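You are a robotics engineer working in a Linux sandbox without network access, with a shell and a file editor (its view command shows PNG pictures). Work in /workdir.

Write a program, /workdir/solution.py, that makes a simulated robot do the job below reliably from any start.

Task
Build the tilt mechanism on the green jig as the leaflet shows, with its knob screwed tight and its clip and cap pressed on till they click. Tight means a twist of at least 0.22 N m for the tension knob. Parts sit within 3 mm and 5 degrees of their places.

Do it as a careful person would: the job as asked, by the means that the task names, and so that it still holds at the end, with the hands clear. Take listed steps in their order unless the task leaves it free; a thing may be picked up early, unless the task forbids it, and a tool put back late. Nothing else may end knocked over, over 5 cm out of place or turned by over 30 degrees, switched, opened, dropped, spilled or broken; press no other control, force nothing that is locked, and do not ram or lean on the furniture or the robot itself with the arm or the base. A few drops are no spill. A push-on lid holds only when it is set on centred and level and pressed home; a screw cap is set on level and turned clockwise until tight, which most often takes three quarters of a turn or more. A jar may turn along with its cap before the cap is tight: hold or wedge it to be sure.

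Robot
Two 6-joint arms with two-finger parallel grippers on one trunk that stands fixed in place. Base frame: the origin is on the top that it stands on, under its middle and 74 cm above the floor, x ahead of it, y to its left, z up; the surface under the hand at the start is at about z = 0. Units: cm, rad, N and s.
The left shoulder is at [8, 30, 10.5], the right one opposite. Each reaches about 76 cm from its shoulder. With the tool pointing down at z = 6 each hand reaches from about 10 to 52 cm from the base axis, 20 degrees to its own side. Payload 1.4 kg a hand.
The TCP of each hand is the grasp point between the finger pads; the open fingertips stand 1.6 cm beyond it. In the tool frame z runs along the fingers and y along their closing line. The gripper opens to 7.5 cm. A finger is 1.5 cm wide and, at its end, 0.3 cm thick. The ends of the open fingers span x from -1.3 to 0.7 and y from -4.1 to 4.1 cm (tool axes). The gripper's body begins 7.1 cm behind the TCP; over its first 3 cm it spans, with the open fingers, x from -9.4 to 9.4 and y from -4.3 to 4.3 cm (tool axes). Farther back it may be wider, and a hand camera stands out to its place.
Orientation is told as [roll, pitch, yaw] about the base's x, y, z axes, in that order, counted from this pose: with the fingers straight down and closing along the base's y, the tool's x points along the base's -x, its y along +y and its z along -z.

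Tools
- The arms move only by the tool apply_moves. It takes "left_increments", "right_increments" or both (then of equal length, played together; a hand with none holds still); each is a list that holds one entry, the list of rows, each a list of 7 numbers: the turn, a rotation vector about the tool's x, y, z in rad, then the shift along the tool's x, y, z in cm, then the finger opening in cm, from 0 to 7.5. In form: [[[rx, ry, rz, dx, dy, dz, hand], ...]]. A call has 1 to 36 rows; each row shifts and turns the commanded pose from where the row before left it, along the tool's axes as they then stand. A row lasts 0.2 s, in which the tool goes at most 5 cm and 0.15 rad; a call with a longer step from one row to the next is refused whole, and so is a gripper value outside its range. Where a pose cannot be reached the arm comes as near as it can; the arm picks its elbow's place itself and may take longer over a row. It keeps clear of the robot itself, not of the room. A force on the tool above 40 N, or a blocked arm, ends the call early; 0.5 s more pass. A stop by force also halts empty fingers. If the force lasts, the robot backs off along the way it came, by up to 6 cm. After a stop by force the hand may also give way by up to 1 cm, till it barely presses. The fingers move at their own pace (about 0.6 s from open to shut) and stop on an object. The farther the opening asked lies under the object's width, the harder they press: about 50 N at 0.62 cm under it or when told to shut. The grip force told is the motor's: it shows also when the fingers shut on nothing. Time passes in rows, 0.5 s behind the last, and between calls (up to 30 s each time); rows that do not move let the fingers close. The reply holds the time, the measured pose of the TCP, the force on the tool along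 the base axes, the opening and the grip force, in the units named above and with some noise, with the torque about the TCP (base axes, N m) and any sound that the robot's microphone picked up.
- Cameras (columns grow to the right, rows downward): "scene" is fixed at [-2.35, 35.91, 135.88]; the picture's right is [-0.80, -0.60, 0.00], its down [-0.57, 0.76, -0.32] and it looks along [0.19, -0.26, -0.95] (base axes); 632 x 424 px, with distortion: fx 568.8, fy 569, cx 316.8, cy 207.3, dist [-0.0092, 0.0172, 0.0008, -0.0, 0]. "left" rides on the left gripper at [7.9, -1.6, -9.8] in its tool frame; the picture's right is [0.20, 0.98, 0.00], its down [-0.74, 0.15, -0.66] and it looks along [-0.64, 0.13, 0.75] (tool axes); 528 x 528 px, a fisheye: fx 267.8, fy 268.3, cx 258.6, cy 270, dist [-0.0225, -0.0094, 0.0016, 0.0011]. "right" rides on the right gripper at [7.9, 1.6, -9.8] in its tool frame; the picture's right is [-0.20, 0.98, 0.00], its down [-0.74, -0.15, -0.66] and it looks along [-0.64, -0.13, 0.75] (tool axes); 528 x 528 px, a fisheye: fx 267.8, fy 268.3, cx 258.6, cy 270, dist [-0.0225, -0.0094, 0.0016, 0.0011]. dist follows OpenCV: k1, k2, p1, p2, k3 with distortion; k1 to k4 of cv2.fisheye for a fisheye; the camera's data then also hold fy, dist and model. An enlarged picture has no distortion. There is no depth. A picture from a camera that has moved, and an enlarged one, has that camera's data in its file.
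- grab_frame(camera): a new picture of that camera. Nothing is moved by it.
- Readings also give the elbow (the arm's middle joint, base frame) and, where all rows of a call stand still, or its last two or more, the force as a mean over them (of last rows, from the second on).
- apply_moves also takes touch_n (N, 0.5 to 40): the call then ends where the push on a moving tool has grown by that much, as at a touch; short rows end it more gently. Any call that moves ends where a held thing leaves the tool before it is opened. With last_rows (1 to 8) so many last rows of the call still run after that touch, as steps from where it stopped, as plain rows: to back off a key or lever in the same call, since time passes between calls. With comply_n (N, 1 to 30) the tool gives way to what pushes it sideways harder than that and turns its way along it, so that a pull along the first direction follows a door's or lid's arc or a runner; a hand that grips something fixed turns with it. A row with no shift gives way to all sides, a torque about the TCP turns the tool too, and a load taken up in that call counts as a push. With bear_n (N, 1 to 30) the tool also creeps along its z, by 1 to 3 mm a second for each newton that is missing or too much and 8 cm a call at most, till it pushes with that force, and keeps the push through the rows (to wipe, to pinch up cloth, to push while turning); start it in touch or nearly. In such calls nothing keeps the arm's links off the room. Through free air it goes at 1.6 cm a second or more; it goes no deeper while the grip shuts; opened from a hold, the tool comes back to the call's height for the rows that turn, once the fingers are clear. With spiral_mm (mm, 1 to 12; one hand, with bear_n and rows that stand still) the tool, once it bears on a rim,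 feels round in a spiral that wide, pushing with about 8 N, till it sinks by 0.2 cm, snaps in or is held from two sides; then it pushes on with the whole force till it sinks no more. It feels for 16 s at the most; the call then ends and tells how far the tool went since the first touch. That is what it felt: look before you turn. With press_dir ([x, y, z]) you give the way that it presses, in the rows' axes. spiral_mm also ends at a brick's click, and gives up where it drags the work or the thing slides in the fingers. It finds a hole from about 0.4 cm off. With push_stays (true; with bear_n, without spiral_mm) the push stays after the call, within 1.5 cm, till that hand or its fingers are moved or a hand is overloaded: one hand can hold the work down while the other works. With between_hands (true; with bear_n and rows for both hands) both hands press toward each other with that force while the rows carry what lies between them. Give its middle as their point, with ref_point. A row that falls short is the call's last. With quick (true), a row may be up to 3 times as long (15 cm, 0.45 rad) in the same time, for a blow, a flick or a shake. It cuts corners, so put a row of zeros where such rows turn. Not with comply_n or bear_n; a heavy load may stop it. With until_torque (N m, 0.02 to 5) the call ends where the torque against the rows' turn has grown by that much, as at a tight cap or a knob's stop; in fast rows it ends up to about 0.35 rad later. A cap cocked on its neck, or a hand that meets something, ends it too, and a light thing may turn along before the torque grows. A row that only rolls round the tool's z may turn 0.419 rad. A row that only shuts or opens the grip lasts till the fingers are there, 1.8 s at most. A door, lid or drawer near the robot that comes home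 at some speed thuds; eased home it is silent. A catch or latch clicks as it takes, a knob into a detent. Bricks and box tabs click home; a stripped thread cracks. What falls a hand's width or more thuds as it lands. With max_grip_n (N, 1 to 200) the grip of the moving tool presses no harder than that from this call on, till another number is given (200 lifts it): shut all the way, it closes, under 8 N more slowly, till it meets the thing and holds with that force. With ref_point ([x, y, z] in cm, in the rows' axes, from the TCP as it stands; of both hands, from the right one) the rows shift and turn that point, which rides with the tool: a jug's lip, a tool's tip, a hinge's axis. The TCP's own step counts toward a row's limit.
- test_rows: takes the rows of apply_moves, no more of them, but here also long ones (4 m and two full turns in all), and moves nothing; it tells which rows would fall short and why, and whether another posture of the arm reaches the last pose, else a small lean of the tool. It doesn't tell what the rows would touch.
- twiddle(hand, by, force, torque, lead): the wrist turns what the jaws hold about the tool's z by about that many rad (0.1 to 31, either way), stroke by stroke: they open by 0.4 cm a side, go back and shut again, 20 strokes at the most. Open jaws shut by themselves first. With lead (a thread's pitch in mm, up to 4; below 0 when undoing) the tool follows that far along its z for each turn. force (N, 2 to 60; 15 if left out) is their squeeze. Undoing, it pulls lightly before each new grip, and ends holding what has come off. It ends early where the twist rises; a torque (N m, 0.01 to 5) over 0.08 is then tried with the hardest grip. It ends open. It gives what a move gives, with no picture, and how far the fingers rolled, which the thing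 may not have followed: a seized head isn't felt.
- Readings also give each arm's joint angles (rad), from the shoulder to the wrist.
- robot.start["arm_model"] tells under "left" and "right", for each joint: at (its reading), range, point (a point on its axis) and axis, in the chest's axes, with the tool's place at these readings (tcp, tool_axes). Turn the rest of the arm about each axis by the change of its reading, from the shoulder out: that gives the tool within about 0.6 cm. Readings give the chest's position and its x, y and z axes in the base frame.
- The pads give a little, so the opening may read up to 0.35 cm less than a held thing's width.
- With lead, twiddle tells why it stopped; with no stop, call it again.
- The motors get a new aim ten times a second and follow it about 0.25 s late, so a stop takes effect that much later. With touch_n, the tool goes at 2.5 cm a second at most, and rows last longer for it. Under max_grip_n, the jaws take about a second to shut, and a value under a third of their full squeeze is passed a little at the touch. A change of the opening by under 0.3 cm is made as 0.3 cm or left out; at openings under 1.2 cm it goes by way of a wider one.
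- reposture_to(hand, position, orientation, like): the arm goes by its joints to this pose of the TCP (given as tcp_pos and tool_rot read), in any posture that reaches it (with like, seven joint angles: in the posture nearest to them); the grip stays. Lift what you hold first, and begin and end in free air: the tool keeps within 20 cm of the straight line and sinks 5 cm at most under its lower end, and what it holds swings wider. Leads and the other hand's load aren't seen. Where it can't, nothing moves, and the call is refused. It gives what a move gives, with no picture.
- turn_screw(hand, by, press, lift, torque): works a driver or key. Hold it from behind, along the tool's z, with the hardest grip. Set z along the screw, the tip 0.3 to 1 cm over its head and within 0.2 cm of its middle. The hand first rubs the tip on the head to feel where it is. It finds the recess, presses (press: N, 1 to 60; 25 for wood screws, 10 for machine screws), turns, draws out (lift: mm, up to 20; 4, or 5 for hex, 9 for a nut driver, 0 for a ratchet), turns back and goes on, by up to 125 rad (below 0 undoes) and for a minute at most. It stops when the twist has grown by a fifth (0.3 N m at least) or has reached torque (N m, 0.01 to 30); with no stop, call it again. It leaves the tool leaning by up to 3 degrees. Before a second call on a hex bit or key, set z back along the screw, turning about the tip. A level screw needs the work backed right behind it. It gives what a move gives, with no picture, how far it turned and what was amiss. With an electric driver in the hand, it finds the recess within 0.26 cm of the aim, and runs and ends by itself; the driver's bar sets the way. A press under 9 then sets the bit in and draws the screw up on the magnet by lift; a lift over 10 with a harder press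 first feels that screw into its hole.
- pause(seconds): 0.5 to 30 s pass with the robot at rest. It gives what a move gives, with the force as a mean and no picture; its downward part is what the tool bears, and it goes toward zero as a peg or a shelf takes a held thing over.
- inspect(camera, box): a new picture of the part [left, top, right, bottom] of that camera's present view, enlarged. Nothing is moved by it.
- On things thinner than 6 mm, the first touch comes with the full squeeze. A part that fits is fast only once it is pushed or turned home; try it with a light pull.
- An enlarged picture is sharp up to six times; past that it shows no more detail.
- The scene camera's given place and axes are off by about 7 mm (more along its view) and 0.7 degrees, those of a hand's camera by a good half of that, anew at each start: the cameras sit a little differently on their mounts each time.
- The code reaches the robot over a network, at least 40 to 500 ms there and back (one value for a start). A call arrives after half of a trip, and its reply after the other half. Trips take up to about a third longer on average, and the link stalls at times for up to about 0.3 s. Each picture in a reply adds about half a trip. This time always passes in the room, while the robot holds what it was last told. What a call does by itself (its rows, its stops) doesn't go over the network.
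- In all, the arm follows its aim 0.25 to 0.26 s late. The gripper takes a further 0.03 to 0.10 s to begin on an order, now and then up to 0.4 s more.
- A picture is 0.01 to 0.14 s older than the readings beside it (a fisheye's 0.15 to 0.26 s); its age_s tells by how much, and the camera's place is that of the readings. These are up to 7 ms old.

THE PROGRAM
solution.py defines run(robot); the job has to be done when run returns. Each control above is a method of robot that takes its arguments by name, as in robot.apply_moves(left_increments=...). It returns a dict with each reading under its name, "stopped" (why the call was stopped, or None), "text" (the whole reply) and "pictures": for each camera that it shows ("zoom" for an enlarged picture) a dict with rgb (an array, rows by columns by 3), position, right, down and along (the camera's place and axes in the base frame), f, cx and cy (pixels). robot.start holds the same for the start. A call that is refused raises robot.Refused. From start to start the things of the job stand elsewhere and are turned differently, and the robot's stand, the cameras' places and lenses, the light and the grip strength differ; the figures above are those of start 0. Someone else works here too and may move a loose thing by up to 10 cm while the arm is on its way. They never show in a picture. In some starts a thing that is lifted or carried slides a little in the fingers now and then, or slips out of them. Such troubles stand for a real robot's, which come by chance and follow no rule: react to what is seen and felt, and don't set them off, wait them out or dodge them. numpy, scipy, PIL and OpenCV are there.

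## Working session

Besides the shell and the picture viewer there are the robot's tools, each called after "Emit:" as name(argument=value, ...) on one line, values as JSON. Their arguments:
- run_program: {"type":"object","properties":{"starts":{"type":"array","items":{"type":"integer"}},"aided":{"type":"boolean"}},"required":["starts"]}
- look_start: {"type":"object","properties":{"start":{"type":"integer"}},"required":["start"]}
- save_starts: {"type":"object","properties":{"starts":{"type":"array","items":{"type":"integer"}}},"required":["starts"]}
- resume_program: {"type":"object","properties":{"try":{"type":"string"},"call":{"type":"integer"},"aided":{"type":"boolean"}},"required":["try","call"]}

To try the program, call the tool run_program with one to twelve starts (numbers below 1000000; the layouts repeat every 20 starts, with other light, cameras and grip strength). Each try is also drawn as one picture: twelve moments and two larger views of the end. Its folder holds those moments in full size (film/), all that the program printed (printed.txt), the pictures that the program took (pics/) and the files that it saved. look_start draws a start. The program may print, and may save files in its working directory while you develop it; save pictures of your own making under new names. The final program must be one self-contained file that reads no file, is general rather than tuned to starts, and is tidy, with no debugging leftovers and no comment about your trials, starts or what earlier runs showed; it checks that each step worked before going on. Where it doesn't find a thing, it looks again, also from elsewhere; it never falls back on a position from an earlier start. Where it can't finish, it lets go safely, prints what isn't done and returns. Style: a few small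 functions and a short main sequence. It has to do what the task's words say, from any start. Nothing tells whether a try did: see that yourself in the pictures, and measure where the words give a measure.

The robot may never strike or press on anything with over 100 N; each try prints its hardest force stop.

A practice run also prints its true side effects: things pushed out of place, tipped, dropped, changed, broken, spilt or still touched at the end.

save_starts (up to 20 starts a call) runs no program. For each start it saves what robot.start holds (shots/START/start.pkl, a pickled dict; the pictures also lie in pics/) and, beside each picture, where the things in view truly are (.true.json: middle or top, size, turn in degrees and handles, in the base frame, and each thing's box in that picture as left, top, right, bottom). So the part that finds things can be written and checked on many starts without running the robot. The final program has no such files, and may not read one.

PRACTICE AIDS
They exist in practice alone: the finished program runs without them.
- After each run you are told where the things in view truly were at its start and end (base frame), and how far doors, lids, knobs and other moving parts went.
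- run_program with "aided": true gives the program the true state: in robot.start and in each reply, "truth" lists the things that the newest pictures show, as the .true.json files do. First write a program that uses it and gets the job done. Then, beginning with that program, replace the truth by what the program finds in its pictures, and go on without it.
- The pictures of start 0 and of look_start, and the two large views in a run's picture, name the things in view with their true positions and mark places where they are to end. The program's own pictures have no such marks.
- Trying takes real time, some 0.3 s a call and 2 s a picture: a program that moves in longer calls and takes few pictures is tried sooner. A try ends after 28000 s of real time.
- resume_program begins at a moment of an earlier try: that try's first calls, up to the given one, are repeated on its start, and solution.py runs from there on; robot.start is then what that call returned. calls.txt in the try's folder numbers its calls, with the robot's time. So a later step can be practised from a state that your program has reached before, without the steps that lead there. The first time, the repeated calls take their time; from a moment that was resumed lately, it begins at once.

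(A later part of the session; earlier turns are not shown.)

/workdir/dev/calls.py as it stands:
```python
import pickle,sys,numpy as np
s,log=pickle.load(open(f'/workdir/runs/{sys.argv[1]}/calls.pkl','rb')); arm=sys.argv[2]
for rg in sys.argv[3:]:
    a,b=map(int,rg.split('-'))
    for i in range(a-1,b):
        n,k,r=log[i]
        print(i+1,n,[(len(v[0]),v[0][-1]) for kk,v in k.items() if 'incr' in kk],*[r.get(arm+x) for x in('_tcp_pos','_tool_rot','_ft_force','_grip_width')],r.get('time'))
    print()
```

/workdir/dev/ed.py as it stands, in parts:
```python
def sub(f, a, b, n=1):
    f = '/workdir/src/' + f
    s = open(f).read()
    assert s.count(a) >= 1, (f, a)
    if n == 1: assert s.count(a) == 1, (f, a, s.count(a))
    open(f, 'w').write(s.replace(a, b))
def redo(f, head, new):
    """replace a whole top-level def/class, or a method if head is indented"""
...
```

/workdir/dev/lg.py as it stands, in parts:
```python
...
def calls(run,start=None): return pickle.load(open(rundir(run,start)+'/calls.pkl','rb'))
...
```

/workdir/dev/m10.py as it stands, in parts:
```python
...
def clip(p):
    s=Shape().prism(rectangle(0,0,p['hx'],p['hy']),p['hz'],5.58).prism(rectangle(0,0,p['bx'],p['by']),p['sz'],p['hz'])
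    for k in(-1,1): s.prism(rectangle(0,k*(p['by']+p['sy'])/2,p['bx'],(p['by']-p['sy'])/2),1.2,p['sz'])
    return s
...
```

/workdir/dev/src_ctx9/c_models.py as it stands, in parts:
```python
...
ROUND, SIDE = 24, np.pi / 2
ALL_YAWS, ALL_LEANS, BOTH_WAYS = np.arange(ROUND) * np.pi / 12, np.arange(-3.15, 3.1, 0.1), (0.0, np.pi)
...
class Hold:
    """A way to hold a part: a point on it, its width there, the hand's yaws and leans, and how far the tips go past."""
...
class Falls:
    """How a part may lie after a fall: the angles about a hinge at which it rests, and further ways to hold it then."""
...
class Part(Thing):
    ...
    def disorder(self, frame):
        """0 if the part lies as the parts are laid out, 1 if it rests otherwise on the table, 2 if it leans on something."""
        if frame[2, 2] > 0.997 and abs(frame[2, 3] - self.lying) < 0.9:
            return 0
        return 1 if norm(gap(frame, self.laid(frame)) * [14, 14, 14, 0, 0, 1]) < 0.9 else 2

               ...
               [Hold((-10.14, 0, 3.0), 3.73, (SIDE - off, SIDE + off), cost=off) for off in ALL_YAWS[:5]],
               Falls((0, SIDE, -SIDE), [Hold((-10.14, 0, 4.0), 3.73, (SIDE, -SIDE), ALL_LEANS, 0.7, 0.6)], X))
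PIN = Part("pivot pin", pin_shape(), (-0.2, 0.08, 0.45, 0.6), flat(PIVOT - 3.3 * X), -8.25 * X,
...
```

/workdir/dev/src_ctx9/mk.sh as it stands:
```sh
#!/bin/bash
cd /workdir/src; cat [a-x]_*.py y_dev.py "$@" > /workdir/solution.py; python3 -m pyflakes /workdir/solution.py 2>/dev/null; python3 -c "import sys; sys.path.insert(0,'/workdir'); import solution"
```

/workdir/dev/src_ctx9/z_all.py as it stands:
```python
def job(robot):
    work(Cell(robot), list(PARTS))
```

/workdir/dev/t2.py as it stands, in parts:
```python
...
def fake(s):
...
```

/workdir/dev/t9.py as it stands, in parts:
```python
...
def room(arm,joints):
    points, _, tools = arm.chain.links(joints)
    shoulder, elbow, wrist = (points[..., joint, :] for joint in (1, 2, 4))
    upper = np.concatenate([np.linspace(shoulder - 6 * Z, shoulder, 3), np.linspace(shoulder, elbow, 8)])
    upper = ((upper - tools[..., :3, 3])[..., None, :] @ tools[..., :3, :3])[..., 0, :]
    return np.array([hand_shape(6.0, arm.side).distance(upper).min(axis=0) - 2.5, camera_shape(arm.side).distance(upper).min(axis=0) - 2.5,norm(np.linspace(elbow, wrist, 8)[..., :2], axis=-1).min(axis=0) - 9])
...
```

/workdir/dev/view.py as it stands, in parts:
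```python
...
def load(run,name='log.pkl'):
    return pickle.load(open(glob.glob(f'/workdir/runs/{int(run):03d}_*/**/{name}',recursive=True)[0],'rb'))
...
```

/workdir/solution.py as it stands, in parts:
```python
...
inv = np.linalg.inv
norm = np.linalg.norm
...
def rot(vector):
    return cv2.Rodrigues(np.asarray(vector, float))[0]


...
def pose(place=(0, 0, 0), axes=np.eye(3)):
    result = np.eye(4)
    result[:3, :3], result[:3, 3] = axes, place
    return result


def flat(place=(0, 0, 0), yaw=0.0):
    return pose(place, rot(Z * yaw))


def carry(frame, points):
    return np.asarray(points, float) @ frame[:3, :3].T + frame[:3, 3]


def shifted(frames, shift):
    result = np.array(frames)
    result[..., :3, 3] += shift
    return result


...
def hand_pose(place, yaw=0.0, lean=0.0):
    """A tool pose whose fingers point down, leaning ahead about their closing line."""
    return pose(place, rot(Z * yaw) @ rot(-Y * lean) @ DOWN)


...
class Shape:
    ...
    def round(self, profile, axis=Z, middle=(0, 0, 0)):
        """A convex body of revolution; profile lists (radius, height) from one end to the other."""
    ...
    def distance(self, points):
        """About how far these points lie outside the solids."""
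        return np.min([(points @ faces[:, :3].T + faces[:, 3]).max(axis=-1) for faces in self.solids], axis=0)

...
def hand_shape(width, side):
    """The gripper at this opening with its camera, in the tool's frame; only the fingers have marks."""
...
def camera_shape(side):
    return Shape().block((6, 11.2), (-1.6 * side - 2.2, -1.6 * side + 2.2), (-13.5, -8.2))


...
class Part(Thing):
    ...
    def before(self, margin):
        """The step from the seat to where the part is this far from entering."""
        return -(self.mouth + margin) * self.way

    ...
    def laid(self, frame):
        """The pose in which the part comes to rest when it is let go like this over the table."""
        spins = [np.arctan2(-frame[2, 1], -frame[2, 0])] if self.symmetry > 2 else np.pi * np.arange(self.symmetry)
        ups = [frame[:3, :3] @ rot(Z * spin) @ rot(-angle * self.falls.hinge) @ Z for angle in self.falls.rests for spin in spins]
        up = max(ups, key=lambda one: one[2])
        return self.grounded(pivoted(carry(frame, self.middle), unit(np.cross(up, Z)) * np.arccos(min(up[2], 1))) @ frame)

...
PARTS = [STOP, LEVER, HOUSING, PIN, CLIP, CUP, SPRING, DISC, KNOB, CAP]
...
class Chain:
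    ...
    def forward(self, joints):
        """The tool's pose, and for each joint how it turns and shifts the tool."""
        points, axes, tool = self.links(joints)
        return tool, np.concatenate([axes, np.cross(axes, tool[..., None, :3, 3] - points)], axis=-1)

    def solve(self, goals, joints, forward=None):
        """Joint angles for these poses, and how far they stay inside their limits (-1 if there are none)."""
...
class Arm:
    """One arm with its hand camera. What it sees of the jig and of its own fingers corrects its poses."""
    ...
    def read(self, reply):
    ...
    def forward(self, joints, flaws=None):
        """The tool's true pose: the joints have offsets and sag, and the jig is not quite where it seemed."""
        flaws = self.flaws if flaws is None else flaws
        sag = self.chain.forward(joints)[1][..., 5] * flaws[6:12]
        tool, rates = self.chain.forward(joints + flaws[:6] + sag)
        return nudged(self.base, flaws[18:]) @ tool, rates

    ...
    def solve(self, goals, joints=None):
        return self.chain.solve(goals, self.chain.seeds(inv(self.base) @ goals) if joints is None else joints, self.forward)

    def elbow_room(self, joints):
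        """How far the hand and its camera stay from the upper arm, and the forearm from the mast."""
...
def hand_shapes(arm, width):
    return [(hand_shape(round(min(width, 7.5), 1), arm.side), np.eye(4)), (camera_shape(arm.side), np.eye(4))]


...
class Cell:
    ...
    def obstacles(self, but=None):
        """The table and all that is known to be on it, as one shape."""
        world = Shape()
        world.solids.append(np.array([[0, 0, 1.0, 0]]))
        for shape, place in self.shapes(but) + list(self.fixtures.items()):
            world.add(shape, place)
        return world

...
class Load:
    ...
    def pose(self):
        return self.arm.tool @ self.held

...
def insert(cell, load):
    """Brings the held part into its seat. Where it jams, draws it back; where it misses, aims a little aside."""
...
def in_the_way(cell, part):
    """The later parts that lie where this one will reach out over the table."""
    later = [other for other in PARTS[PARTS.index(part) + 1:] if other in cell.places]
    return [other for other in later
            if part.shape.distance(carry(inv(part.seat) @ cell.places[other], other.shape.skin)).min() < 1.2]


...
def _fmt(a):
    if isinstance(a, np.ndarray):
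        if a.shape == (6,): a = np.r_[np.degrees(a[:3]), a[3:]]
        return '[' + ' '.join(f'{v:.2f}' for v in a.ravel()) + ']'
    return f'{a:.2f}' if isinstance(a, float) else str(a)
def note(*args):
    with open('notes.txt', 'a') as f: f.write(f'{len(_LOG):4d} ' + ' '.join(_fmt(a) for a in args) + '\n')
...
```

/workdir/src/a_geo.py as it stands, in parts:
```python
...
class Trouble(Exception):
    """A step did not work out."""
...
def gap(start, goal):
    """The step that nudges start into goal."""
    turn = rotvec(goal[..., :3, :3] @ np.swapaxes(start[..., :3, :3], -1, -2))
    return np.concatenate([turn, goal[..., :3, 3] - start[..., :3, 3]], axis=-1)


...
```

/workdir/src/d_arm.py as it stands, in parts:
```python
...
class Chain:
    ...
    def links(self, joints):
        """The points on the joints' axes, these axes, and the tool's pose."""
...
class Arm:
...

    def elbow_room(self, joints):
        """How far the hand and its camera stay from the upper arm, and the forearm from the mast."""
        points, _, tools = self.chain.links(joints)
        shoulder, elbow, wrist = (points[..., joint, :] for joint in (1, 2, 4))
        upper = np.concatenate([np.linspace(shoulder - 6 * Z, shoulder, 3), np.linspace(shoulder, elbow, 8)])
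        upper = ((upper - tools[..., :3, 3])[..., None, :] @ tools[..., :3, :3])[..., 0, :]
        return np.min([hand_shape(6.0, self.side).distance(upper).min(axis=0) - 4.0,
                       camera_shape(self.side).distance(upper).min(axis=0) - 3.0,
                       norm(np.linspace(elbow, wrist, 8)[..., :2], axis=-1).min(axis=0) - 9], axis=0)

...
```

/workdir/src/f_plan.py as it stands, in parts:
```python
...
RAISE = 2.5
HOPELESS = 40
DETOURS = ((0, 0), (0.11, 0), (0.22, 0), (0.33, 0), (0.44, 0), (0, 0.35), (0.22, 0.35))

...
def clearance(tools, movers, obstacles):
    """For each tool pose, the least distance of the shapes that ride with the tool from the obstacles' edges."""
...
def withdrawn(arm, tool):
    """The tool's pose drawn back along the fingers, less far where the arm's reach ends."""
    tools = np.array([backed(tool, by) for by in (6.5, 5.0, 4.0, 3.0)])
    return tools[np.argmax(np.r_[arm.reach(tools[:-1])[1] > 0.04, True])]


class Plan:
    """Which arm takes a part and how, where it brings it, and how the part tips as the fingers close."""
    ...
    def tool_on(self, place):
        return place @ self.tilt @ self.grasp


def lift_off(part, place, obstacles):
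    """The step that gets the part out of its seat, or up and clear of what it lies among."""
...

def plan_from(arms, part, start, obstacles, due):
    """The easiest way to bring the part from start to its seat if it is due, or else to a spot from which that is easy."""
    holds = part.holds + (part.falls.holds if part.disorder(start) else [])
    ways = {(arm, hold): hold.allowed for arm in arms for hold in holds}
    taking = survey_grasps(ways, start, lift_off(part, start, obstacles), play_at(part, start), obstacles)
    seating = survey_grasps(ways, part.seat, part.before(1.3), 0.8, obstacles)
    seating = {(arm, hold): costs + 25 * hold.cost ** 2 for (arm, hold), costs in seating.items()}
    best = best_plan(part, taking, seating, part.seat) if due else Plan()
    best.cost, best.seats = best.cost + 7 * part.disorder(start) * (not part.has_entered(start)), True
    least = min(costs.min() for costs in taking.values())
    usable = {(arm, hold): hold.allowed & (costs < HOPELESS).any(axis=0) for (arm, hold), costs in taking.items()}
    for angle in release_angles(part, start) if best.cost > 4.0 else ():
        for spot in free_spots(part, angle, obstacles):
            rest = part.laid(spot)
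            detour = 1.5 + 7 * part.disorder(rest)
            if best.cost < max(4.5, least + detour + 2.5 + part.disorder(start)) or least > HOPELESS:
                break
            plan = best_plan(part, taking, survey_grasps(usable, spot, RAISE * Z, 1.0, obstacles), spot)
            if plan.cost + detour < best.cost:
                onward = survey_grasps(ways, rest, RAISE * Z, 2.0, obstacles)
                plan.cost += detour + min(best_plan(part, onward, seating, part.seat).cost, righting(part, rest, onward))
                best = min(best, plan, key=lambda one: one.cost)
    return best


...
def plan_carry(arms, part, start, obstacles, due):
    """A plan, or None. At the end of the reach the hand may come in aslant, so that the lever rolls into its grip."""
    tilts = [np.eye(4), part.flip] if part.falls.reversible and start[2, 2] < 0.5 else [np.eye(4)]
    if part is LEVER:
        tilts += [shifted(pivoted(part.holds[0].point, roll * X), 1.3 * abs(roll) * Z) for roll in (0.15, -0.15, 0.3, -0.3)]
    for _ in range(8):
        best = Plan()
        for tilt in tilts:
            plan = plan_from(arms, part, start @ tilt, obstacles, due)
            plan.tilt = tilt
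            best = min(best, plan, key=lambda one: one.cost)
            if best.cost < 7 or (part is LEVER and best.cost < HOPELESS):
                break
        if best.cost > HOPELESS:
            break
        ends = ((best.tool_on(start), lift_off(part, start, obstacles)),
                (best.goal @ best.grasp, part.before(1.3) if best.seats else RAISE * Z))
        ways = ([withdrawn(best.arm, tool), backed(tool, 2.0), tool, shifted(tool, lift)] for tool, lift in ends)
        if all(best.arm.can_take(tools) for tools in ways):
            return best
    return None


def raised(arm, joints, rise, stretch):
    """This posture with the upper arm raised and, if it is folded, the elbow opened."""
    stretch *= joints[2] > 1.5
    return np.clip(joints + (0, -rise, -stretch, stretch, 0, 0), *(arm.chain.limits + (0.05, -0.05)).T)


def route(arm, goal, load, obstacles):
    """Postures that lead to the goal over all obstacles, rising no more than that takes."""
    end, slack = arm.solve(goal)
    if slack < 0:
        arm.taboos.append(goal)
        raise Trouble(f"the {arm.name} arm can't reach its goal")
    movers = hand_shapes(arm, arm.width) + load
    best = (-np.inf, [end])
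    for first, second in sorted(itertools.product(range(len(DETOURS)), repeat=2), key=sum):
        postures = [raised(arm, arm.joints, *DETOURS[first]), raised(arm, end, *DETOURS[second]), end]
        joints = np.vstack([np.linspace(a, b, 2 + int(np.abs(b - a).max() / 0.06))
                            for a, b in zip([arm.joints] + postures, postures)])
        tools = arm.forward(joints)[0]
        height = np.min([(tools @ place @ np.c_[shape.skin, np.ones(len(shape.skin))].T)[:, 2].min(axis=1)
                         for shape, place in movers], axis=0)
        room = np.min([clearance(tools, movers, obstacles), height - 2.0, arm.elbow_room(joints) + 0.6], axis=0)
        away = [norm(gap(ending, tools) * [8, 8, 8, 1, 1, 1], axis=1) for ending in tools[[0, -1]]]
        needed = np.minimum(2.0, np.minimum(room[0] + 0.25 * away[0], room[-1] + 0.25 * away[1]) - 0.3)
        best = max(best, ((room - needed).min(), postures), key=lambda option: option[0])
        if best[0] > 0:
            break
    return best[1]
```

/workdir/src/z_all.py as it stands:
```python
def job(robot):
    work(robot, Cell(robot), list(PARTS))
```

```bash
cd /workdir/runs; grep -h 'TROUBLE\|plan \|>>\|TABOO' 032_start193/notes.txt | cut -c1-250; grep -l 'leant' */notes.txt | wc -l;  grep 'leant' */notes.txt | cut -c1-220 | tail -30
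```

```text
 118 plan rubber stop 0.05 left 2.20 -0.01 0.05 [0.00 7.40 1.30] [0.00 0.00 0.00] goal tilt 0.00 True
 165 plan knob cap 2.08 left 3.20 -0.53 0.05 [-22.00 8.00 0.00] [0.00 0.00 0.00] goal tilt 0.00 False
 192 plan height lever 1.55 left 2.20 2.77 0.15 [0.08 4.07 1.30] [0.00 0.00 0.00] goal tilt 0.00 True
 247 plan rocker housing 3.29 left 3.73 0.88 0.05 [-10.00 20.00 0.00] [0.00 0.00 0.00] goal tilt 0.00 False
 273 plan rocker housing 0.40 left 3.73 -0.00 0.35 [-0.08 -6.15 2.80] [0.00 0.00 0.00] goal tilt 0.00 True
 291    >> apply_moves stopped in row 8 (left hand): the held thing left the tool; the commanded pose is now the measured one
 291 TROUBLE the rocker housing has slipped out of the fingers
 298 plan rocker housing 1.99 left 3.73 -0.05 0.05 [-10.00 20.00 0.00] [0.00 0.00 0.00] goal tilt 0.00 False
 304 plan rocker housing 0.39 left 3.73 -0.05 0.35 [-0.08 -6.15 2.80] [0.00 0.00 0.00] goal tilt 0.00 True
 374 plan pivot pin 1.50 right 1.80 0.46 0.45 [-3.30 -0.47 4.00] [0.00 0.00 0.00] goal tilt 0.00 True
 442 plan pin clip 2.64 right 2.37 0.47 0.65 [3.85 -0.47 1.30] [0.00 0.00 0.00] goal tilt 0.00 True
 510    >> apply_moves heard: snap
 523 plan spring cup 1.01 left 4.20 -1.05 0.35 [0.00 -6.20 5.38] [0.00 0.00 0.00] goal tilt 0.00 True
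 586 plan tension spring 1.18 right 3.40 -0.01 0.45 [0.00 -6.20 5.68] [0.00 0.00 0.00] goal tilt 0.00 True
 654 plan thrust disc 1.02 left 3.80 -1.32 0.45 [0.00 -6.20 9.68] [0.00 0.00 0.00] goal tilt 0.00 True
 708 plan tension knob 0.36 left 4.99 -0.75 0.35 [0.00 -6.20 10.58] [0.00 0.00 0.00] goal tilt 0.00 True
 836    >> apply_moves stopped in row 10 (left hand): the torque grew by the amount asked; the commanded pose is now the measured one
 852 plan knob cap 1.57 left 3.20 -0.26 0.45 [0.00 -6.20 12.80] [0.00 0.00 0.00] goal tilt 0.00 True
 890    >> apply_moves heard: snap
2
029_start119/notes.txt:1171    >> apply_moves the left forearm leant on something, up to 10 N
029_start119/notes.txt:1175    >> apply_moves the left forearm leant on something, up to 4 N
032_start185/notes.txt: 227    >> apply_moves the left upper arm leant on something, up to 30 N | stopped in row 28 (left hand): the held thing left the tool; the commanded pose is now the measured one
```

```bash
cd /workdir/dev; python3 calls.py 032_start185 left 222-229 | cut -c1-260; ls /workdir/runs/032_start185/cp; cat > rp.py <<'EOF'
import sys,pickle; sys.path.insert(0,'/workdir')
from solution import *
s,log=pickle.load(open('/workdir/runs/032_start185/calls.pkl','rb'))
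class Rb: start=s
arm=Arm(Rb,'left')
arm.read(log[224-1+0][2]) if 'left_tcp_pos' in log[223][2] else None
for i in range(220,227):
    n,k,r=log[i]
    if n in('apply_moves','pause'): print(i+1,n,r['left_joint angles'],r['left_elbow'])
arm.read(log[224][2] if 'left_tcp_pos' in log[224][2] else log[223][2])
T=arm.reading; j=arm.joints
for row in log[226][1]['left_increments'][0]:
    T=T@pose(row[3:6],rot(row[:3])); j=arm.chain.solve(T,j)[0]
    print(T[:3,3].round(1),j.round(2),arm.elbow_room(j).round(1))
print(arm.chain.points, arm.chain.axes, arm.chain.limits)
EOF
python3 rp.py
```

```text
222 apply_moves [(1, [0.0, -0.0, 0.0, 0.0, -0.0, 0.0, 0.0])] [20.58, 22.13, 4.3] [0.012, -0.018, -2.072] [-2.9, 0.7, 0.4] 3.77 275.3
223 pause [] [20.58, 22.13, 4.3] [0.012, -0.018, -2.072] [-3.2, 2.3, 0.5] 3.77 276.5
224 apply_moves [(2, [0.0, 0.001, -0.002, -0.01, -0.03, -1.23, 0.0])] [20.5, 21.89, 6.54] [0.016, -0.032, -2.075] [-1.3, 0.7, -5.8] 3.77 277.5
225 pause [] [20.51, 21.88, 6.55] [0.016, -0.033, -2.073] [-0.6, 0.1, -5.0] 3.77 278.7
226 inspect [] None None None None None
227 apply_moves [(36, [-0.048, 0.007, -0.006, -0.25, 0.17, 2.41, 0.0])] [16.45, 20.2, 18.46] [-0.253, -0.085, 0.531] [-0.4, 0.2, -0.7] 0.0 287.7
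228 apply_moves [(1, [-0.0, 0.0, 0.0, 0.0, -0.0, -0.0, 1.0])] [16.45, 20.2, 18.46] [-0.253, -0.085, 0.531] [0.3, 1.0, 0.3] 0.99 288.8
229 apply_moves [(20, [-0.0, 0.0, 0.0, -0.0, -0.0, 0.0, 1.0])] [9.42, 53.85, 17.11] [-0.073, -0.213, 1.534] [0.6, -2.3, -1.5] 0.99 293.4

101.pkl
122.pkl
149.pkl
180.pkl
204.pkl
222 apply_moves [0.742, -0.37, 0.0, 2.452, 1.045, 1.557, -1.33] [0.4, 35.1, 35.1]
223 pause [0.742, -0.37, 0.0, 2.452, 1.045, 1.557, -1.33] [0.4, 35.1, 35.1]
224 apply_moves [0.744, -0.396, 0.0, 2.374, 1.143, 1.543, -1.332] [-0.0, 35.51, 34.9]
225 pause [0.742, -0.396, 0.0, 2.374, 1.143, 1.543, -1.332] [-0.0, 35.51, 34.9]
227 apply_moves [0.405, -0.613, 0.0, 2.018, 1.482, 1.491, 0.935] [-6.11, 35.2, 32.1]
[20.8 21.6  9.5] [ 0.74 -0.45  2.29  1.23  1.54 -1.33] 6.1
[20.7 21.7 12.4] [ 0.74 -0.51  2.2   1.31  1.54 -1.34] 6.8
[20.3 22.  15.3] [ 0.73 -0.57  2.12  1.39  1.53 -1.34] 6.7
[19.5 22.7 18.1] [ 0.73 -0.63  2.04  1.47  1.53 -1.34] 6.6
[19.2 23.  18. ] [ 0.71 -0.62  2.04  1.47  1.52 -1.25] 6.6
[18.9 23.3 17.9] [ 0.7  -0.62  2.04  1.47  1.52 -1.15] 6.6
[18.6 23.5 17.8] [ 0.68 -0.62  2.04  1.47  1.52 -1.06] 5.9
[18.2 23.7 17.7] [ 0.67 -0.62  2.04  1.47  1.51 -0.96] 4.9
[17.9 23.8 17.6] [ 0.65 -0.62  2.03  1.47  1.51 -0.86] 3.8
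[17.5 23.9 17.6] [ 0.64 -0.62  2.03  1.47  1.51 -0.77] 3.0
[17.2 24.  17.5] [ 0.63 -0.62  2.03  1.47  1.51 -0.67] 3.8
[16.9 23.9 17.5] [ 0.61 -0.62  2.03  1.47  1.5  -0.58] 2.4
[16.5 23.9 17.4] [ 0.6  -0.62  2.03  1.48  1.5  -0.48] 1.6
[16.3 23.8 17.4] [ 0.58 -0.62  2.03  1.47  1.5  -0.39] -0.2
[16.  23.6 17.4] [ 0.57 -0.62  2.03  1.48  1.49 -0.29] 0.4
[15.8 23.4 17.4] [ 0.55 -0.62  2.03  1.48  1.49 -0.19] 0.8
[15.6 23.2 17.4] [ 0.54 -0.62  2.03  1.48  1.49 -0.1 ] 1.0
[15.4 22.9 17.5] [ 0.52 -0.62  2.03  1.48  1.49 -0.  ] 1.0
[15.3 22.7 17.5] [ 0.51 -0.62  2.03  1.48  1.48  0.09] 0.8
[15.3 22.4 17.6] [ 0.49 -0.62  2.03  1.48  1.48  0.19] 1.0
[15.2 22.1 17.7] [ 0.48 -0.62  2.03  1.48  1.48  0.28] 2.8
[15.3 21.7 17.7] [ 0.46 -0.62  2.03  1.48  1.47  0.38] 4.4
[15.3 21.4 17.8] [ 0.45 -0.62  2.03  1.48  1.47  0.47] 3.8
[15.5 21.1 17.9] [ 0.43 -0.62  2.03  1.48  1.47  0.57] 3.3
[15.7 20.8 18.1] [ 0.42 -0.61  2.03  1.48  1.46  0.67] 3.6
[15.9 20.5 18.2] [ 0.4  -0.61  2.03  1.48  1.46  0.76] 4.3
[16.2 20.2 18.3] [ 0.39 -0.61  2.03  1.48  1.46  0.86] 4.7
[16.5 20.  18.4] [ 0.38 -0.61  2.03  1.48  1.46  0.95] 5.3
[16.9 19.8 18.5] [ 0.36 -0.61  2.03  1.48  1.45  1.05] 6.4
[17.3 19.6 18.7] [ 0.35 -0.61  2.03  1.48  1.45  1.14] 6.9
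[17.7 19.4 18.8] [ 0.33 -0.61  2.03  1.48  1.45  1.24] 7.3
[18.2 19.3 18.9] [ 0.32 -0.61  2.03  1.48  1.44  1.34] 7.5
[18.7 19.3 19.1] [ 0.3  -0.61  2.03  1.48  1.44  1.43] 7.5
[19.5 19.  16.8] [ 0.31 -0.57  2.1   1.41  1.44  1.44] 7.6
[20.  18.8 14.4] [ 0.31 -0.52  2.16  1.34  1.44  1.44] 7.6
[20.2 18.7 12. ] [ 0.31 -0.47  2.23  1.28  1.44  1.44] 7.2
[[ 5.99 30.    6.41]
 [ 7.99 29.99 10.5 ]
 [19.03 29.94 34.48]
 [44.18 29.83 36.45]
 [48.16 29.81 29.06]
 [44.23 29.82 25.52]] [[ 0.  0. -1.]
 [ 0.  1.  0.]
 [ 0.  1.  0.]
 [ 0.  1.  0.]
 [ 1. -0.  0.]
 [-0.  0.  1.]] [[-2.58  3.02]
 [-1.54  2.06]
 [ 0.03  3.05]
 [-1.54  1.54]
 [ 0.03  3.11]
 [-2.06  2.06]]
```

```bash
cd /workdir/src; cp -r /workdir/src /workdir/dev/src_ctx10; PYTHONPATH=/workdir/dev python3 - <<'EOF'
from ed import *
redo('d_arm.py','    def elbow_room(','''    def elbow_room(self, joints, load=()):
        """How far the hand, its camera and its load stay from the upper arm, and the forearm from the mast."""
        points, _, tools = self.chain.links(joints)
        shoulder, elbow, wrist = (points[..., joint, :] for joint in (1, 2, 4))
        upper = np.concatenate([np.linspace(shoulder - 6 * Z, shoulder, 3), np.linspace(shoulder, elbow, 8)])
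        upper = ((upper - tools[..., :3, 3])[..., None, :] @ tools[..., :3, :3])[..., 0, :]
        return np.min([hand_shape(6.0, self.side).distance(upper).min(axis=0) - 4.0,
                       camera_shape(self.side).distance(upper).min(axis=0) - 3.0,
                       norm(np.linspace(elbow, wrist, 8)[..., :2], axis=-1).min(axis=0) - 9,
                       *(shape.distance(carry(inv(place), upper)).min(axis=0) - 5.5 for shape, place in load)], axis=0)
''')
sub('f_plan.py','DETOURS = ((0, 0), (0.11, 0), (0.22, 0), (0.33, 0), (0.44, 0), (0, 0.35), (0.22, 0.35))',
'''DETOURS = np.array([(0, 0, 0), (-0.11, 0, 0), (-0.22, 0, 0), (-0.33, 0, 0), (-0.44, 0, 0), (0, -0.35, 0.35), (-0.22, -0.35, 0.35),
                    (0.15, -0.6, 0.35), (0.25, -0.9, 0.45)])''')
redo('f_plan.py','def raised(','''def raised(arm, joints, detour):
    """This posture with shoulder, elbow and wrist turned by a detour's angles; only a folded elbow is opened."""
    turns = detour if joints[2] > 1.5 else (min(detour[0], 0), 0, 0)
    return np.clip(joints + (0, *turns, 0, 0), *(arm.chain.limits + (0.05, -0.05)).T)
''')
sub('f_plan.py','raised(arm, arm.joints, *DETOURS[first]), raised(arm, end, *DETOURS[second])','raised(arm, arm.joints, DETOURS[first]), raised(arm, end, DETOURS[second])')
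sub('f_plan.py','arm.elbow_room(joints) + 0.6]','arm.elbow_room(joints, load) + 0.6]')
sub('f_plan.py','''            break
    return best[1]''','''            break
    note("route", arm.name, float(best[0]), first, second, float(room[0]), float(room[-1])) if best[0] < 0 else None
    return best[1]''')
EOF
./mk.sh z_all.py
cat > /workdir/dev/t7.py <<'EOF'
"""Offline: all routes of a job, with parts displaced at random."""
import sys; sys.path.insert(0,'/workdir'); sys.path.insert(0,'/workdir/dev')
import solution; from solution import *; from t2 import fake
import time
msgs=[]
solution.note=lambda *a: msgs.append(' '.join(solution._fmt(x) for x in a))
def goto(cell,arm,goal,load,tag):
    n=len(msgs)
    try: ps=route(arm,goal,load,cell.obstacles()); arm.joints=ps[-1]
    except Trouble as t: msgs.append(str(t))
    for i in range(n,len(msgs)): msgs[i]=tag+': '+msgs[i]
def put(arm,tool): arm.joints=arm.solve(tool,arm.joints)[0]
def parked(arm): return arm.base @ hand_pose((8, 52 * arm.side, 17), 1.45 * arm.side, 0.2)
def one(cell,part,due):
    start=cell.places[part]; ob=cell.obstacles(part)
    p=plan_carry(cell.arms,part,start,ob,due)
    if p is None: msgs.append(f'{part.name} NO PLAN at {carry(inv(cell.base)@start,part.middle).round(1)}'); cell.places[part]=part.seat; return True
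    a=p.arm; a.width=min(7.5,p.hold.width+2)
    goto(cell,a,withdrawn(a,p.tool_on(start)),[],part.name+' hover')
    put(a,shifted(p.tool_on(start),lift_off(part,start,ob))); del cell.places[part]; a.width=p.hold.width
    goto(cell,a,shifted(p.goal@p.grasp,part.before(1.3) if p.seats else RAISE*Z),[(part.shape,inv(p.grasp))],part.name+' carry')
    cell.places[part]=part.seat if p.seats else part.laid(p.goal) if not part.lying else p.goal
    put(a,withdrawn(a,p.goal@p.grasp)); a.width=min(7.5,p.hold.width+.9)
    if p.seats or not due: goto(cell,a,parked(a),[],part.name+' park')
    return p.seats
for s in map(int,sys.argv[1:]):
    cell=fake(s%20); t=time.time(); msgs.clear(); rng=np.random.default_rng(s)
    for a in cell.arms: a.joints=a.solve(parked(a))[0]
    if s>=20:
        for part in PARTS:
            if part.lying: continue
            for _ in range(20):
                ang=rng.uniform(0,7); T=shifted(cell.places[part],rng.uniform(3,10)*np.array([np.cos(ang),np.sin(ang),0]))
                if clearance([T],[(part.shape,np.eye(4))],cell.obstacles(part))[0]>1: cell.places[part]=T; break
    for part in PARTS:
        for o in in_the_way(cell,part): one(cell,o,False)
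        for _ in range(5):
            if one(cell,part,True): break
        else: msgs.append(part.name+' LOOPS')
    print(s,round(time.time()-t),'s',*['\n    '+m for m in msgs],flush=True)
EOF
cd /workdir/dev; nproc; (for i in 0 1 2 3; do OMP_NUM_THREADS=1 python3 t7.py $(seq $i 4 19) > /tmp/t7_$i.txt 2>&1 & done; wait); cat /tmp/t7_?.txt
```

```text
2
0 23 s
4 14 s
8 17 s
12 19 s 
    pivot pin carry: route right -1.63 8 8 1.59 1.12
16 17 s
1 20 s
5 22 s
9 18 s
13 24 s
17 10 s
2 17 s
6 18 s
10 18 s
14 15 s
18 21 s 
    tension spring carry: route right -2.10 8 8 0.74 1.64
3 20 s
7 22 s
11 14 s
15 16 s
19 20 s 
    knob cap carry: route left -0.71 8 8 0.58 1.43
```

```bash
cd /workdir/dev; cat > t8.py <<'EOF'
import sys; sys.path.insert(0,'/workdir'); sys.path.insert(0,'/workdir/dev')
import solution; from solution import *
orig=solution.route
def route2(arm,goal,load,ob):
    hit=[]; old=solution.note; solution.note=lambda *a:(hit.append(1),old(*a))
    ps=orig(arm,goal,load,ob); solution.note=old
    if hit:
        print('start',arm.joints.round(2),'via',*[p.round(2) for p in ps])
        movers=hand_shapes(arm,arm.width)+load
        joints = np.vstack([np.linspace(a, b, 2 + int(np.abs(b - a).max() / 0.15)) for a, b in zip([arm.joints] + ps, ps)])
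        tools=arm.forward(joints)[0]
        for j,t,c,e,e0 in zip(joints,tools,clearance(tools,movers,ob),arm.elbow_room(joints,load),arm.elbow_room(joints)): print(j.round(2),t[:3,3].round(1),round(c,1),round(e,1),round(e0,1))
    return ps
solution.route=route2
exec(open('t7.py').read())
EOF
python3 t8.py 12 18 19 2>&1 | cut -c1-170
```

```text
start [ 1.27 -0.13  2.23  0.71  2.02  0.9 ] via [ 1.27 -0.57  2.23  0.71  2.02  0.9 ] [1.21 0.47 1.21 1.03 2.08 1.16] [1.21 0.69 1.21 1.03 2.08 1.16]
[ 1.27 -0.13  2.23  0.71  2.02  0.9 ] [-23.2 -17.5   6. ] 1.6 5.8 5.8
[ 1.27 -0.27  2.23  0.71  2.02  0.9 ] [-23.1 -17.1   9.9] 2.1 5.6 5.6
[ 1.27 -0.42  2.23  0.71  2.02  0.9 ] [-23.1 -17.3  13.7] 2.3 5.9 5.9
[ 1.27 -0.57  2.23  0.71  2.02  0.9 ] [-23.4 -18.   17.5] 2.4 6.6 6.6
[ 1.27 -0.57  2.23  0.71  2.02  0.9 ] [-23.4 -18.   17.5] 2.4 6.6 6.6
[ 1.26 -0.42  2.08  0.76  2.03  0.93] [-22.3 -15.7  18.7] 1.2 6.1 6.1
[ 1.25 -0.27  1.94  0.8   2.04  0.97] [-21.1 -13.1  19.4] 0.3 6.1 6.1
[ 1.25 -0.12  1.79  0.85  2.05  1.01] [-19.9 -10.5  19.5] 0.8 6.3 6.3
[1.24 0.02 1.65 0.89 2.05 1.05] [-18.6  -7.8  19.2] 2.4 6.5 6.5
[1.23 0.17 1.5  0.94 2.06 1.08] [-17.2  -5.1  18.3] 5.3 6.8 6.8
[1.22 0.32 1.36 0.98 2.07 1.12] [-15.8  -2.6  16.8] 6.4 7.1 7.1
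[1.21 0.47 1.21 1.03 2.08 1.16] [-14.5  -0.4  14.9] 6.3 7.2 7.2
[1.21 0.47 1.21 1.03 2.08 1.16] [-14.5  -0.4  14.9] 6.3 7.2 7.2
[1.21 0.58 1.21 1.03 2.08 1.16] [-14.4  -0.2   9.9] 3.4 7.2 7.2
[1.21 0.69 1.21 1.03 2.08 1.16] [-14.5  -0.5   4.9] 1.3 7.2 7.2
12 9 s 
    pivot pin carry: route right -1.63 8 8 1.59 1.12
start [ 0.05  1.01  0.69  0.84  1.3  -0.37] via [ 0.05  0.68  0.69  0.84  1.3  -0.37] [ 0.5   0.    1.65  0.75  1.4  -0.23] [ 0.5   0.11  1.65  0.75  1.4  -0.23]
[ 0.05  1.01  0.69  0.84  1.3  -0.37] [ 23.9 -22.    5.3] 1.6 13.2 13.2
[ 0.05  0.9   0.69  0.84  1.3  -0.37] [ 24.1 -22.   11.6] 0.0 13.2 13.2
[ 0.05  0.79  0.69  0.84  1.3  -0.37] [ 23.6 -22.   18. ] 0.9 13.2 13.2
[ 0.05  0.68  0.69  0.84  1.3  -0.37] [ 22.5 -22.1  24.2] 2.0 13.2 13.2
[ 0.05  0.68  0.69  0.84  1.3  -0.37] [ 22.5 -22.1  24.2] 2.0 13.2 13.2
[ 0.12  0.58  0.82  0.83  1.32 -0.35] [ 19.9 -18.8  24.3] 0.6 13.5 13.5
[ 0.18  0.49  0.96  0.82  1.33 -0.33] [ 16.9 -15.8  24.3] 2.1 13.9 13.9
[ 0.25  0.39  1.1   0.8   1.34 -0.31] [ 13.6 -13.2  24. ] 4.6 14.2 14.2
[ 0.31  0.29  1.24  0.79  1.36 -0.29] [ 10.1 -11.1  23.4] 7.6 14.3 14.3
[ 0.37  0.19  1.37  0.78  1.37 -0.27] [ 6.4 -9.3 22.7] 7.2 13.6 13.6
[ 0.44  0.1   1.51  0.77  1.39 -0.25] [ 2.5 -8.  21.7] 6.7 12.7 12.7
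[ 0.5   0.    1.65  0.75  1.4  -0.23] [-1.3 -7.2 20.4] 5.4 11.5 11.5
[ 0.5   0.    1.65  0.75  1.4  -0.23] [-1.3 -7.2 20.4] 5.4 11.5 11.5
[ 0.5   0.11  1.65  0.75  1.4  -0.23] [-0.6 -6.8 16.2] 1.6 11.5 11.5
18 10 s 
    tension spring carry: route right -2.10 8 8 0.74 1.64
start [ 1.92 -0.64  2.6   0.7   1.84  0.47] via [ 1.92 -0.86  2.25  1.05  1.84  0.47] [ 0.8   0.02  1.27  0.99  1.44 -0.21] [ 0.8   0.35  1.27  0.99  1.44 -0.21]
[ 1.92 -0.64  2.6   0.7   1.84  0.47] [-34.5   8.4   5. ] 1.5 3.0 3.0
[ 1.92 -0.71  2.48  0.82  1.84  0.47] [-34.7   8.    9.2] 1.5 3.1 3.1
[ 1.92 -0.78  2.36  0.93  1.84  0.47] [-34.5   8.4  13.3] 1.3 3.0 3.0
[ 1.92 -0.86  2.25  1.05  1.84  0.47] [-34.1   9.6  17.3] 1.3 2.8 2.8
[ 1.92 -0.86  2.25  1.05  1.84  0.47] [-34.1   9.6  17.3] 1.3 2.8 2.8
[ 1.78 -0.75  2.12  1.04  1.79  0.39] [-32.5   7.2  19.8] 2.4 4.0 4.0
[ 1.64 -0.64  2.    1.03  1.74  0.3 ] [-30.4   4.8  22.1] 1.5 5.0 5.0
[ 1.5  -0.53  1.88  1.03  1.69  0.22] [-27.6   2.3  24.2] 2.3 4.0 4.0
[ 1.36 -0.42  1.76  1.02  1.64  0.13] [-24.    0.1  26. ] 4.0 4.7 4.7
[ 1.22 -0.31  1.63  1.01  1.59  0.04] [-19.8  -1.6  27.6] 5.9 7.0 7.0
[ 1.08 -0.2   1.51  1.    1.54 -0.04] [-14.8  -2.7  28.9] 8.4 9.7 9.7
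[ 0.94 -0.09  1.39  1.    1.49 -0.13] [-9.3 -3.1 30. ] 9.0 10.3 10.3
[ 0.8   0.02  1.27  0.99  1.44 -0.21] [-3.5 -2.4 30.7] 9.0 11.1 11.1
[ 0.8   0.02  1.27  0.99  1.44 -0.21] [-3.5 -2.4 30.7] 9.0 11.1 11.1
[ 0.8   0.13  1.27  0.99  1.44 -0.21] [-2.1 -3.8 26.4] 8.4 11.1 11.1
[ 0.8   0.24  1.27  0.99  1.44 -0.21] [-1.  -4.9 22. ] 5.1 11.1 11.1
[ 0.8   0.35  1.27  0.99  1.44 -0.21] [-0.3 -5.6 17.4] 1.4 11.1 11.1
19 11 s 
    knob cap carry: route left -0.71 8 8 0.58 1.43
```

```bash
cd /workdir/src; PYTHONPATH=/workdir/dev python3 - <<'EOF'
from ed import *
redo('f_plan.py','def raised(','''def raised(joints, detour):
    """This posture with shoulder, elbow and wrist turned by a detour's angles; only a folded elbow is opened."""
    return joints + (0, *(detour if joints[2] > 1.5 else (min(detour[0], 0), 0, 0)), 0, 0)


def leeway(arm, postures, load, obstacles):
    """How much room the way through these postures has to spare at its narrowest; its ends may be narrow."""
    movers = hand_shapes(arm, arm.width) + load
    joints = np.vstack([np.linspace(a, b, 2 + int(np.abs(b - a).max() / 0.06)) for a, b in zip(postures, postures[1:])])
    tools = arm.forward(joints)[0]
    height = np.min([(tools @ place @ np.c_[shape.skin, np.ones(len(shape.skin))].T)[:, 2].min(axis=1)
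                     for shape, place in movers], axis=0)
    room = np.min([clearance(tools, movers, obstacles), height - 2.0, arm.elbow_room(joints, load) + 0.6], axis=0)
    away = [norm(gap(ending, tools) * [8, 8, 8, 1, 1, 1], axis=1) for ending in tools[[0, -1]]]
    return (room - np.minimum(2.0, np.minimum(room[0] + 0.25 * away[0], room[-1] + 0.25 * away[1]) - 0.3)).min()
''')
redo('f_plan.py','def route(','''def route(arm, goal, load, obstacles):
    """Postures that lead to the goal past all obstacles: the least detour that does, or else the best one, varied."""
    end, slack = arm.solve(goal)
    if slack < 0:
        arm.taboos.append(goal)
        raise Trouble(f"the {arm.name} arm can't reach its goal")
    pairs = sorted(itertools.product(range(len(DETOURS)), repeat=2), key=sum)
    detours = [[raised(arm.joints, DETOURS[first]), raised(end, DETOURS[second])] for first, second in pairs]
    changes = np.random.default_rng(0).normal(0, 0.1, (200, 2, 6))
    best, most = None, -np.inf
    for vias in itertools.chain(detours, (best + change for change in changes)):
        vias = np.clip(vias, *(arm.chain.limits + (0.05, -0.05)).T)
        spare = leeway(arm, [arm.joints, *vias, end], load, obstacles)
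        if spare > most:
            best, most = vias, spare
        if most > 0:
            break
    note("route", arm.name, float(most)) if most < 0 else None
    return [*best, end]
''')
EOF
./mk.sh z_all.py; cd ../dev; (for i in 0 1; do OMP_NUM_THREADS=1 python3 t7.py $((12+i*6)) $((19-i*14)) $(seq $((20+i)) 2 79) > /tmp/t7_$i.txt 2>&1 & done; wait); cat /tmp/t7_[01].txt | grep -B1 '^    ' | grep -v '^--'
```

```text
38 10 s 
    tension spring NO PLAN at [ 69.3 -30.6   2. ] 
    tension knob NO PLAN at [ 16.3 -31.2   1.5]
61 7 s 
    tension knob NO PLAN at [ 65.  -14.9   1.5]
```

```bash
cd /workdir/dev; cat > t9.py <<'EOF'
import sys; sys.path.insert(0,'/workdir'); sys.path.insert(0,'/workdir/dev')
import solution; from solution import *; from t2 import fake
solution.note=lambda *a: None
part=getattr(solution,sys.argv[1]); cell=fake(5)
for p in PARTS[:PARTS.index(part)]: cell.places[p]=p.seat
for p in PARTS[PARTS.index(part):]: cell.places.pop(p)
for yaw in map(float,sys.argv[2:]):
  print('yaw',yaw)
  for x in (14,17,20,24):
    row=''
    for y in range(10,46,4):
        T=cell.base@flat((x,y,0),yaw)@pose(part.middle*(-1,-1,0))
        if clearance([T],[(part.shape,np.eye(4))],cell.obstacles(part))[0]<0: row+='    .  '; continue
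        p=plan_carry(cell.arms,part,T,cell.obstacles(part),True)
        row+='  XXXXX' if p is None else f' {p.cost:4.1f}{p.arm.name[0]}{"*" if p.hold in part.falls.holds else " "}'
    print(x,row,flush=True)
EOF
(OMP_NUM_THREADS=1 python3 t9.py HOUSING 1.15 0 -1.57 > /tmp/a.txt & OMP_NUM_THREADS=1 python3 t9.py HOUSING 3.14 2.2 -0.7 > /tmp/b.txt; wait); cat /tmp/a.txt /tmp/b.txt
```

```text
yaw 1.15
14   3.5l   3.4l   4.7l     .      .      .      .      .      .  
17   3.4l   3.4l   3.3l   4.1l   5.5r   XXXXX  XXXXX    .    4.9l 
20   3.3l   3.3l   3.4l   3.7l   4.7l  35.0r   XXXXX  5.3l   4.4l 
24     .      .    3.5l   3.6l   4.1l   4.9l   4.6l   4.1l   3.3l 
yaw 0.0
14   4.3l   4.7r     .      .      .      .      .      .      .  
17   3.8r   3.8r     .      .      .      .      .      .      .  
20   3.5r     .      .    4.4r   7.4r     .    5.1l   3.6l   1.0l 
24     .      .      .      .      .    2.2l   1.7l   1.8l   1.0l 
yaw -1.57
14   0.9l   3.4l   5.0l     .      .      .      .      .    1.0l 
17   1.0l   1.5l   1.5l   5.0l   4.3l   4.1l   3.7l   1.5l   1.1l 
20   0.5l   0.5l   0.8l   3.1l   3.2l   3.4l   3.2l   0.7l   0.5l 
24   0.5l   0.4l   0.6l   2.5l   4.4l   4.1l   2.4l   0.5l   0.5l 
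yaw 3.14
14   0.5l   0.6l     .      .      .      .      .      .      .  
17   0.4l   0.5l     .      .      .      .      .      .      .  
20   0.5l     .      .    0.6l   0.7l     .    1.9l   3.8l   3.8l 
24     .      .      .      .      .    0.9l   1.4l   2.8l   3.9l 
yaw 2.2
14   0.7l     .      .      .      .      .      .      .    XXXXX
17   0.7l   0.8l     .      .      .      .    4.7l   4.8l   4.8l 
20   0.8l   0.9l   1.5l   2.8l   4.5l   4.5l   3.5l   3.7l   3.8l 
24   1.1l   1.3l     .      .      .    3.9l   3.3l   3.4l   3.6l 
yaw -0.7
14   3.1l     .      .      .      .      .      .      .    3.4l 
17   4.3l   2.9l     .      .      .      .      .      .    3.0l 
20   2.4l   2.0l   2.1l     .    4.0l   5.0l   4.0l   3.0l   4.3l 
24   1.3l   1.2l     .      .    3.1l   1.2l   1.1l   2.4l   1.6l 
```

```bash
cd /workdir/src; PYTHONPATH=/workdir/dev python3 - <<'EOF'
from ed import *
sub('c_models.py','''Falls((0, SIDE, -SIDE), [Hold((-10.14, 0, 4.0), 3.73, (SIDE, -SIDE), ALL_LEANS, 0.7, 0.6)], X))''',
'''Falls((0, SIDE, -SIDE), [Hold((-10.14, 0, 4.0), 3.73, (SIDE, -SIDE), ALL_LEANS, 0.7, 0.6),
                                        Hold((-6.0, 0, 0.7), 5.6, BOTH_WAYS, np.arange(-0.35, 0.5, 0.1), cost=2.0)], X))''')
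sub('f_plan.py','def plan_from(arms, part, start, obstacles, due):','def plan_from(arms, part, holds, start, obstacles, due):')
sub('f_plan.py','''    holds = part.holds + (part.falls.holds if part.disorder(start) else [])
''','')
sub('f_plan.py','''    for _ in range(8):
        best = Plan()
        for tilt in tilts:
            plan = plan_from(arms, part, start @ tilt, obstacles, due)
''','''    choices = [part.holds] * (part.disorder(start) == 0) + [part.holds + part.falls.holds]
    for _ in range(8):
        best = Plan()
        for holds, tilt in itertools.product(choices, tilts):
            plan = plan_from(arms, part, holds, start @ tilt, obstacles, due)
''')
EOF
./mk.sh z_all.py; cd ../dev; cat cs.py; echo ------; cat t6.py; echo -----; cat grab.py; ls /workdir/cases | head -8; OMP_NUM_THREADS=1 python3 t9.py HOUSING 1.15 2.2
```

```text
import sys,glob,pickle; sys.path.insert(0,'/workdir')
from solution import *
import solution as S
NAMES={t.name:t for t in PARTS+[JIG]}
def dec(d): return dict(d,rgb=cv2.imdecode(d['rgb'],1)) if d['rgb'].ndim<3 else d
class Case:
    def __init__(s,f):
        c=s.c=pickle.load(open(f,'rb')); s.f=f.split('/')[-1][:-4]; s.part=NAMES[c['part']]
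        bl=[(hand_shape(*c['hand'][:2]),c['hand'][2])] if c['hand'] else []
        s.pics=[Picture(dec(p),c['cam'],bl) for p in c['pics']]; s.whole=Picture(dec(c['whole']),c['cam'],bl)
        cell=s.cell=Cell.__new__(Cell); cell.base=c['base']; cell.places={NAMES[k]:v for k,v in c['places'].items()}; cell.fixtures={ROBOT:c['base']}
        if c['leaflet'] is not None: cell.fixtures[LEAFLET]=c['leaflet']
        s.known=cell.shapes(s.part)+list(cell.fixtures.items())
        if c['rest'] is not None: cell.fixtures[REST]=c['rest']
        s.name='hand' if c['hand'] else 'scene'; s.height_error=.4 if c['hand'] else .15
        s.inview=norm(np.cross(unit(carry(c['guess'],s.part.middle)-c['cam'][:3,3]),c['true']-c['cam'][:3,3]))<c['reach']+.5
    def err(s,T):
        lo,hi=s.part.shape.skin.min(0),s.part.shape.skin.max(0); return carry(T,(lo+hi)/2)-s.c['true']
------
from cs import *
import time
S.note=lambda *a:None; S.show=lambda *a:None
import os
fs=sorted(f for a in sys.argv[3:] for f in glob.glob(f'/workdir/cases/*{a}*.pkl'))[int(sys.argv[1])::int(sys.argv[2])]
os.makedirs('/tmp/t6',exist_ok=True)
for f in fs:
    k=Case(f)
    if not k.inview: continue
    g=k.c["guess"]; g=shifted(g,np.r_[-k.err(g)[:2]+np.random.default_rng(0).normal(0,.4,2),-k.err(g)[2]]) if norm(k.err(g))>1 else g
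    S.close_ups=lambda *a:k.pics; t=time.time()

    fit=examine_fallen(k,k.part,g,k.known,k.cell.obstacles(k.part),False)
    e=k.err(fit.pose); eo=norm(k.err(k.c['pose']))
    print(k.f[4:],k.part.name.split()[1],k.name,'R%d'%k.c['reach'],'in' if k.inview else '--',f"old {k.c['share']:.2f} {eo:.1f} | new {fit.share:.2f} n{fit.count:.0f} err {norm(e):.1f} dis{k.part.disorder(fit.pose)} tilt {np.degrees(np.arccos(np.clip(fit.pose[2,2],-1,1))):.0f}/{k.c['tilt']}",'' if norm(e)<1 else 'WRONG',round(time.time()-t),flush=True)
    cv2.imwrite(f'/tmp/t6/{k.f}.jpg',overlay(k.pics[-1],(k.part.shape,fit.pose))[:,:,::-1])
-----
"""grab.py RUN_DIR : replays a try and saves the inputs of each examine_fallen"""
import sys,os,pickle,importlib.util,numpy as np,cv2
d='/workdir/runs/'+sys.argv[1]; os.makedirs('/tmp/w'+sys.argv[1],exist_ok=True); os.chdir('/tmp/w'+sys.argv[1])
spec=importlib.util.spec_from_file_location('solution',d+'/solution.py'); S=importlib.util.module_from_spec(spec); sys.modules['solution']=S; spec.loader.exec_module(S)
S.show=lambda *a:None; S.checkpoint=lambda *a:None
class R: start=None
spy=S.Spy(R(),d+'/calls.pkl',10**6); S.judge.truth={}; S.judge.jig=None; S.judge.feed(spy.start)
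cur={}
old_search=S.search
def search(cell,camera,thing,near=None):
    cur['cell']=cell; cur['near']=near; cur['first']=len(S._LOG)
    return old_search(cell,camera,thing,near)
S.search=search
old_cu=S.close_ups
def cu(*a):
    cur['pics']=old_cu(*a); return cur['pics']
S.close_ups=cu
old=S.examine_fallen
def enc(data): return dict(data,rgb=cv2.imencode('.png',data['rgb'])[1])
def ef(camera,part,guess,reach,known,ob):
    fit=old(camera,part,guess,reach,known,ob); cell=cur['cell']; t=S.judge.truth[part.name]
    whole=next(iter(S._LOG[cur['first']][2]['pictures'].values()))
    hand=None if camera.name=='scene' else (round(camera.width,1),camera.side,camera.tool)
    pickle.dump(dict(part=part.name,guess=guess,reach=reach,places={k.name:v for k,v in cell.places.items()},base=cell.base,
        leaflet=cell.fixtures.get(S.LEAFLET),rest=cell.fixtures.get(S.REST),pics=[enc(p.data) for p in cur['pics']],whole=whole,cam=cur['pics'][0].pose,hand=hand,
        true=np.array(t['centre'])-S.judge.jig,tilt=t['tilt'],share=fit.share,pose=fit.pose),open(f'/workdir/cases/{sys.argv[1]}_{len(S._LOG):04d}.pkl','wb'))
    n=cur.setdefault(part.name,[0]); n[0]+=1
    if n[0]>22: sys.exit()
    return fit
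S.examine_fallen=ef
S.job(spy)
027_start140_0182.pkl
027_start140_0183.pkl
027_start140_0190.pkl
027_start140_0191.pkl
027_start140_0193.pkl
027_start140_0385.pkl
027_start140_0386.pkl
027_start140_0387.pkl
yaw 1.15
14   3.5l   3.4l   4.7l     .      .      .      .      .      .  
17   3.4l   3.4l   3.3l   4.1l   5.5r   XXXXX  5.0l*    .    4.9l 
20   3.3l   3.3l   3.4l   3.7l   4.7l   5.3l*  4.3l*  5.3l   4.4l 
24     .      .    3.5l   3.6l   4.1l   4.9l   4.6l   4.1l   3.3l 
yaw 2.2
14   0.7l     .      .      .      .      .      .      .    6.4l*
17   0.7l   0.8l     .      .      .      .    4.7l   4.8l   4.8l 
20   0.8l   0.9l   1.5l   2.8l   4.5l   4.5l   3.5l   3.7l   3.8l 
24   1.1l   1.3l     .      .      .    3.9l   3.3l   3.4l   3.6l 
```

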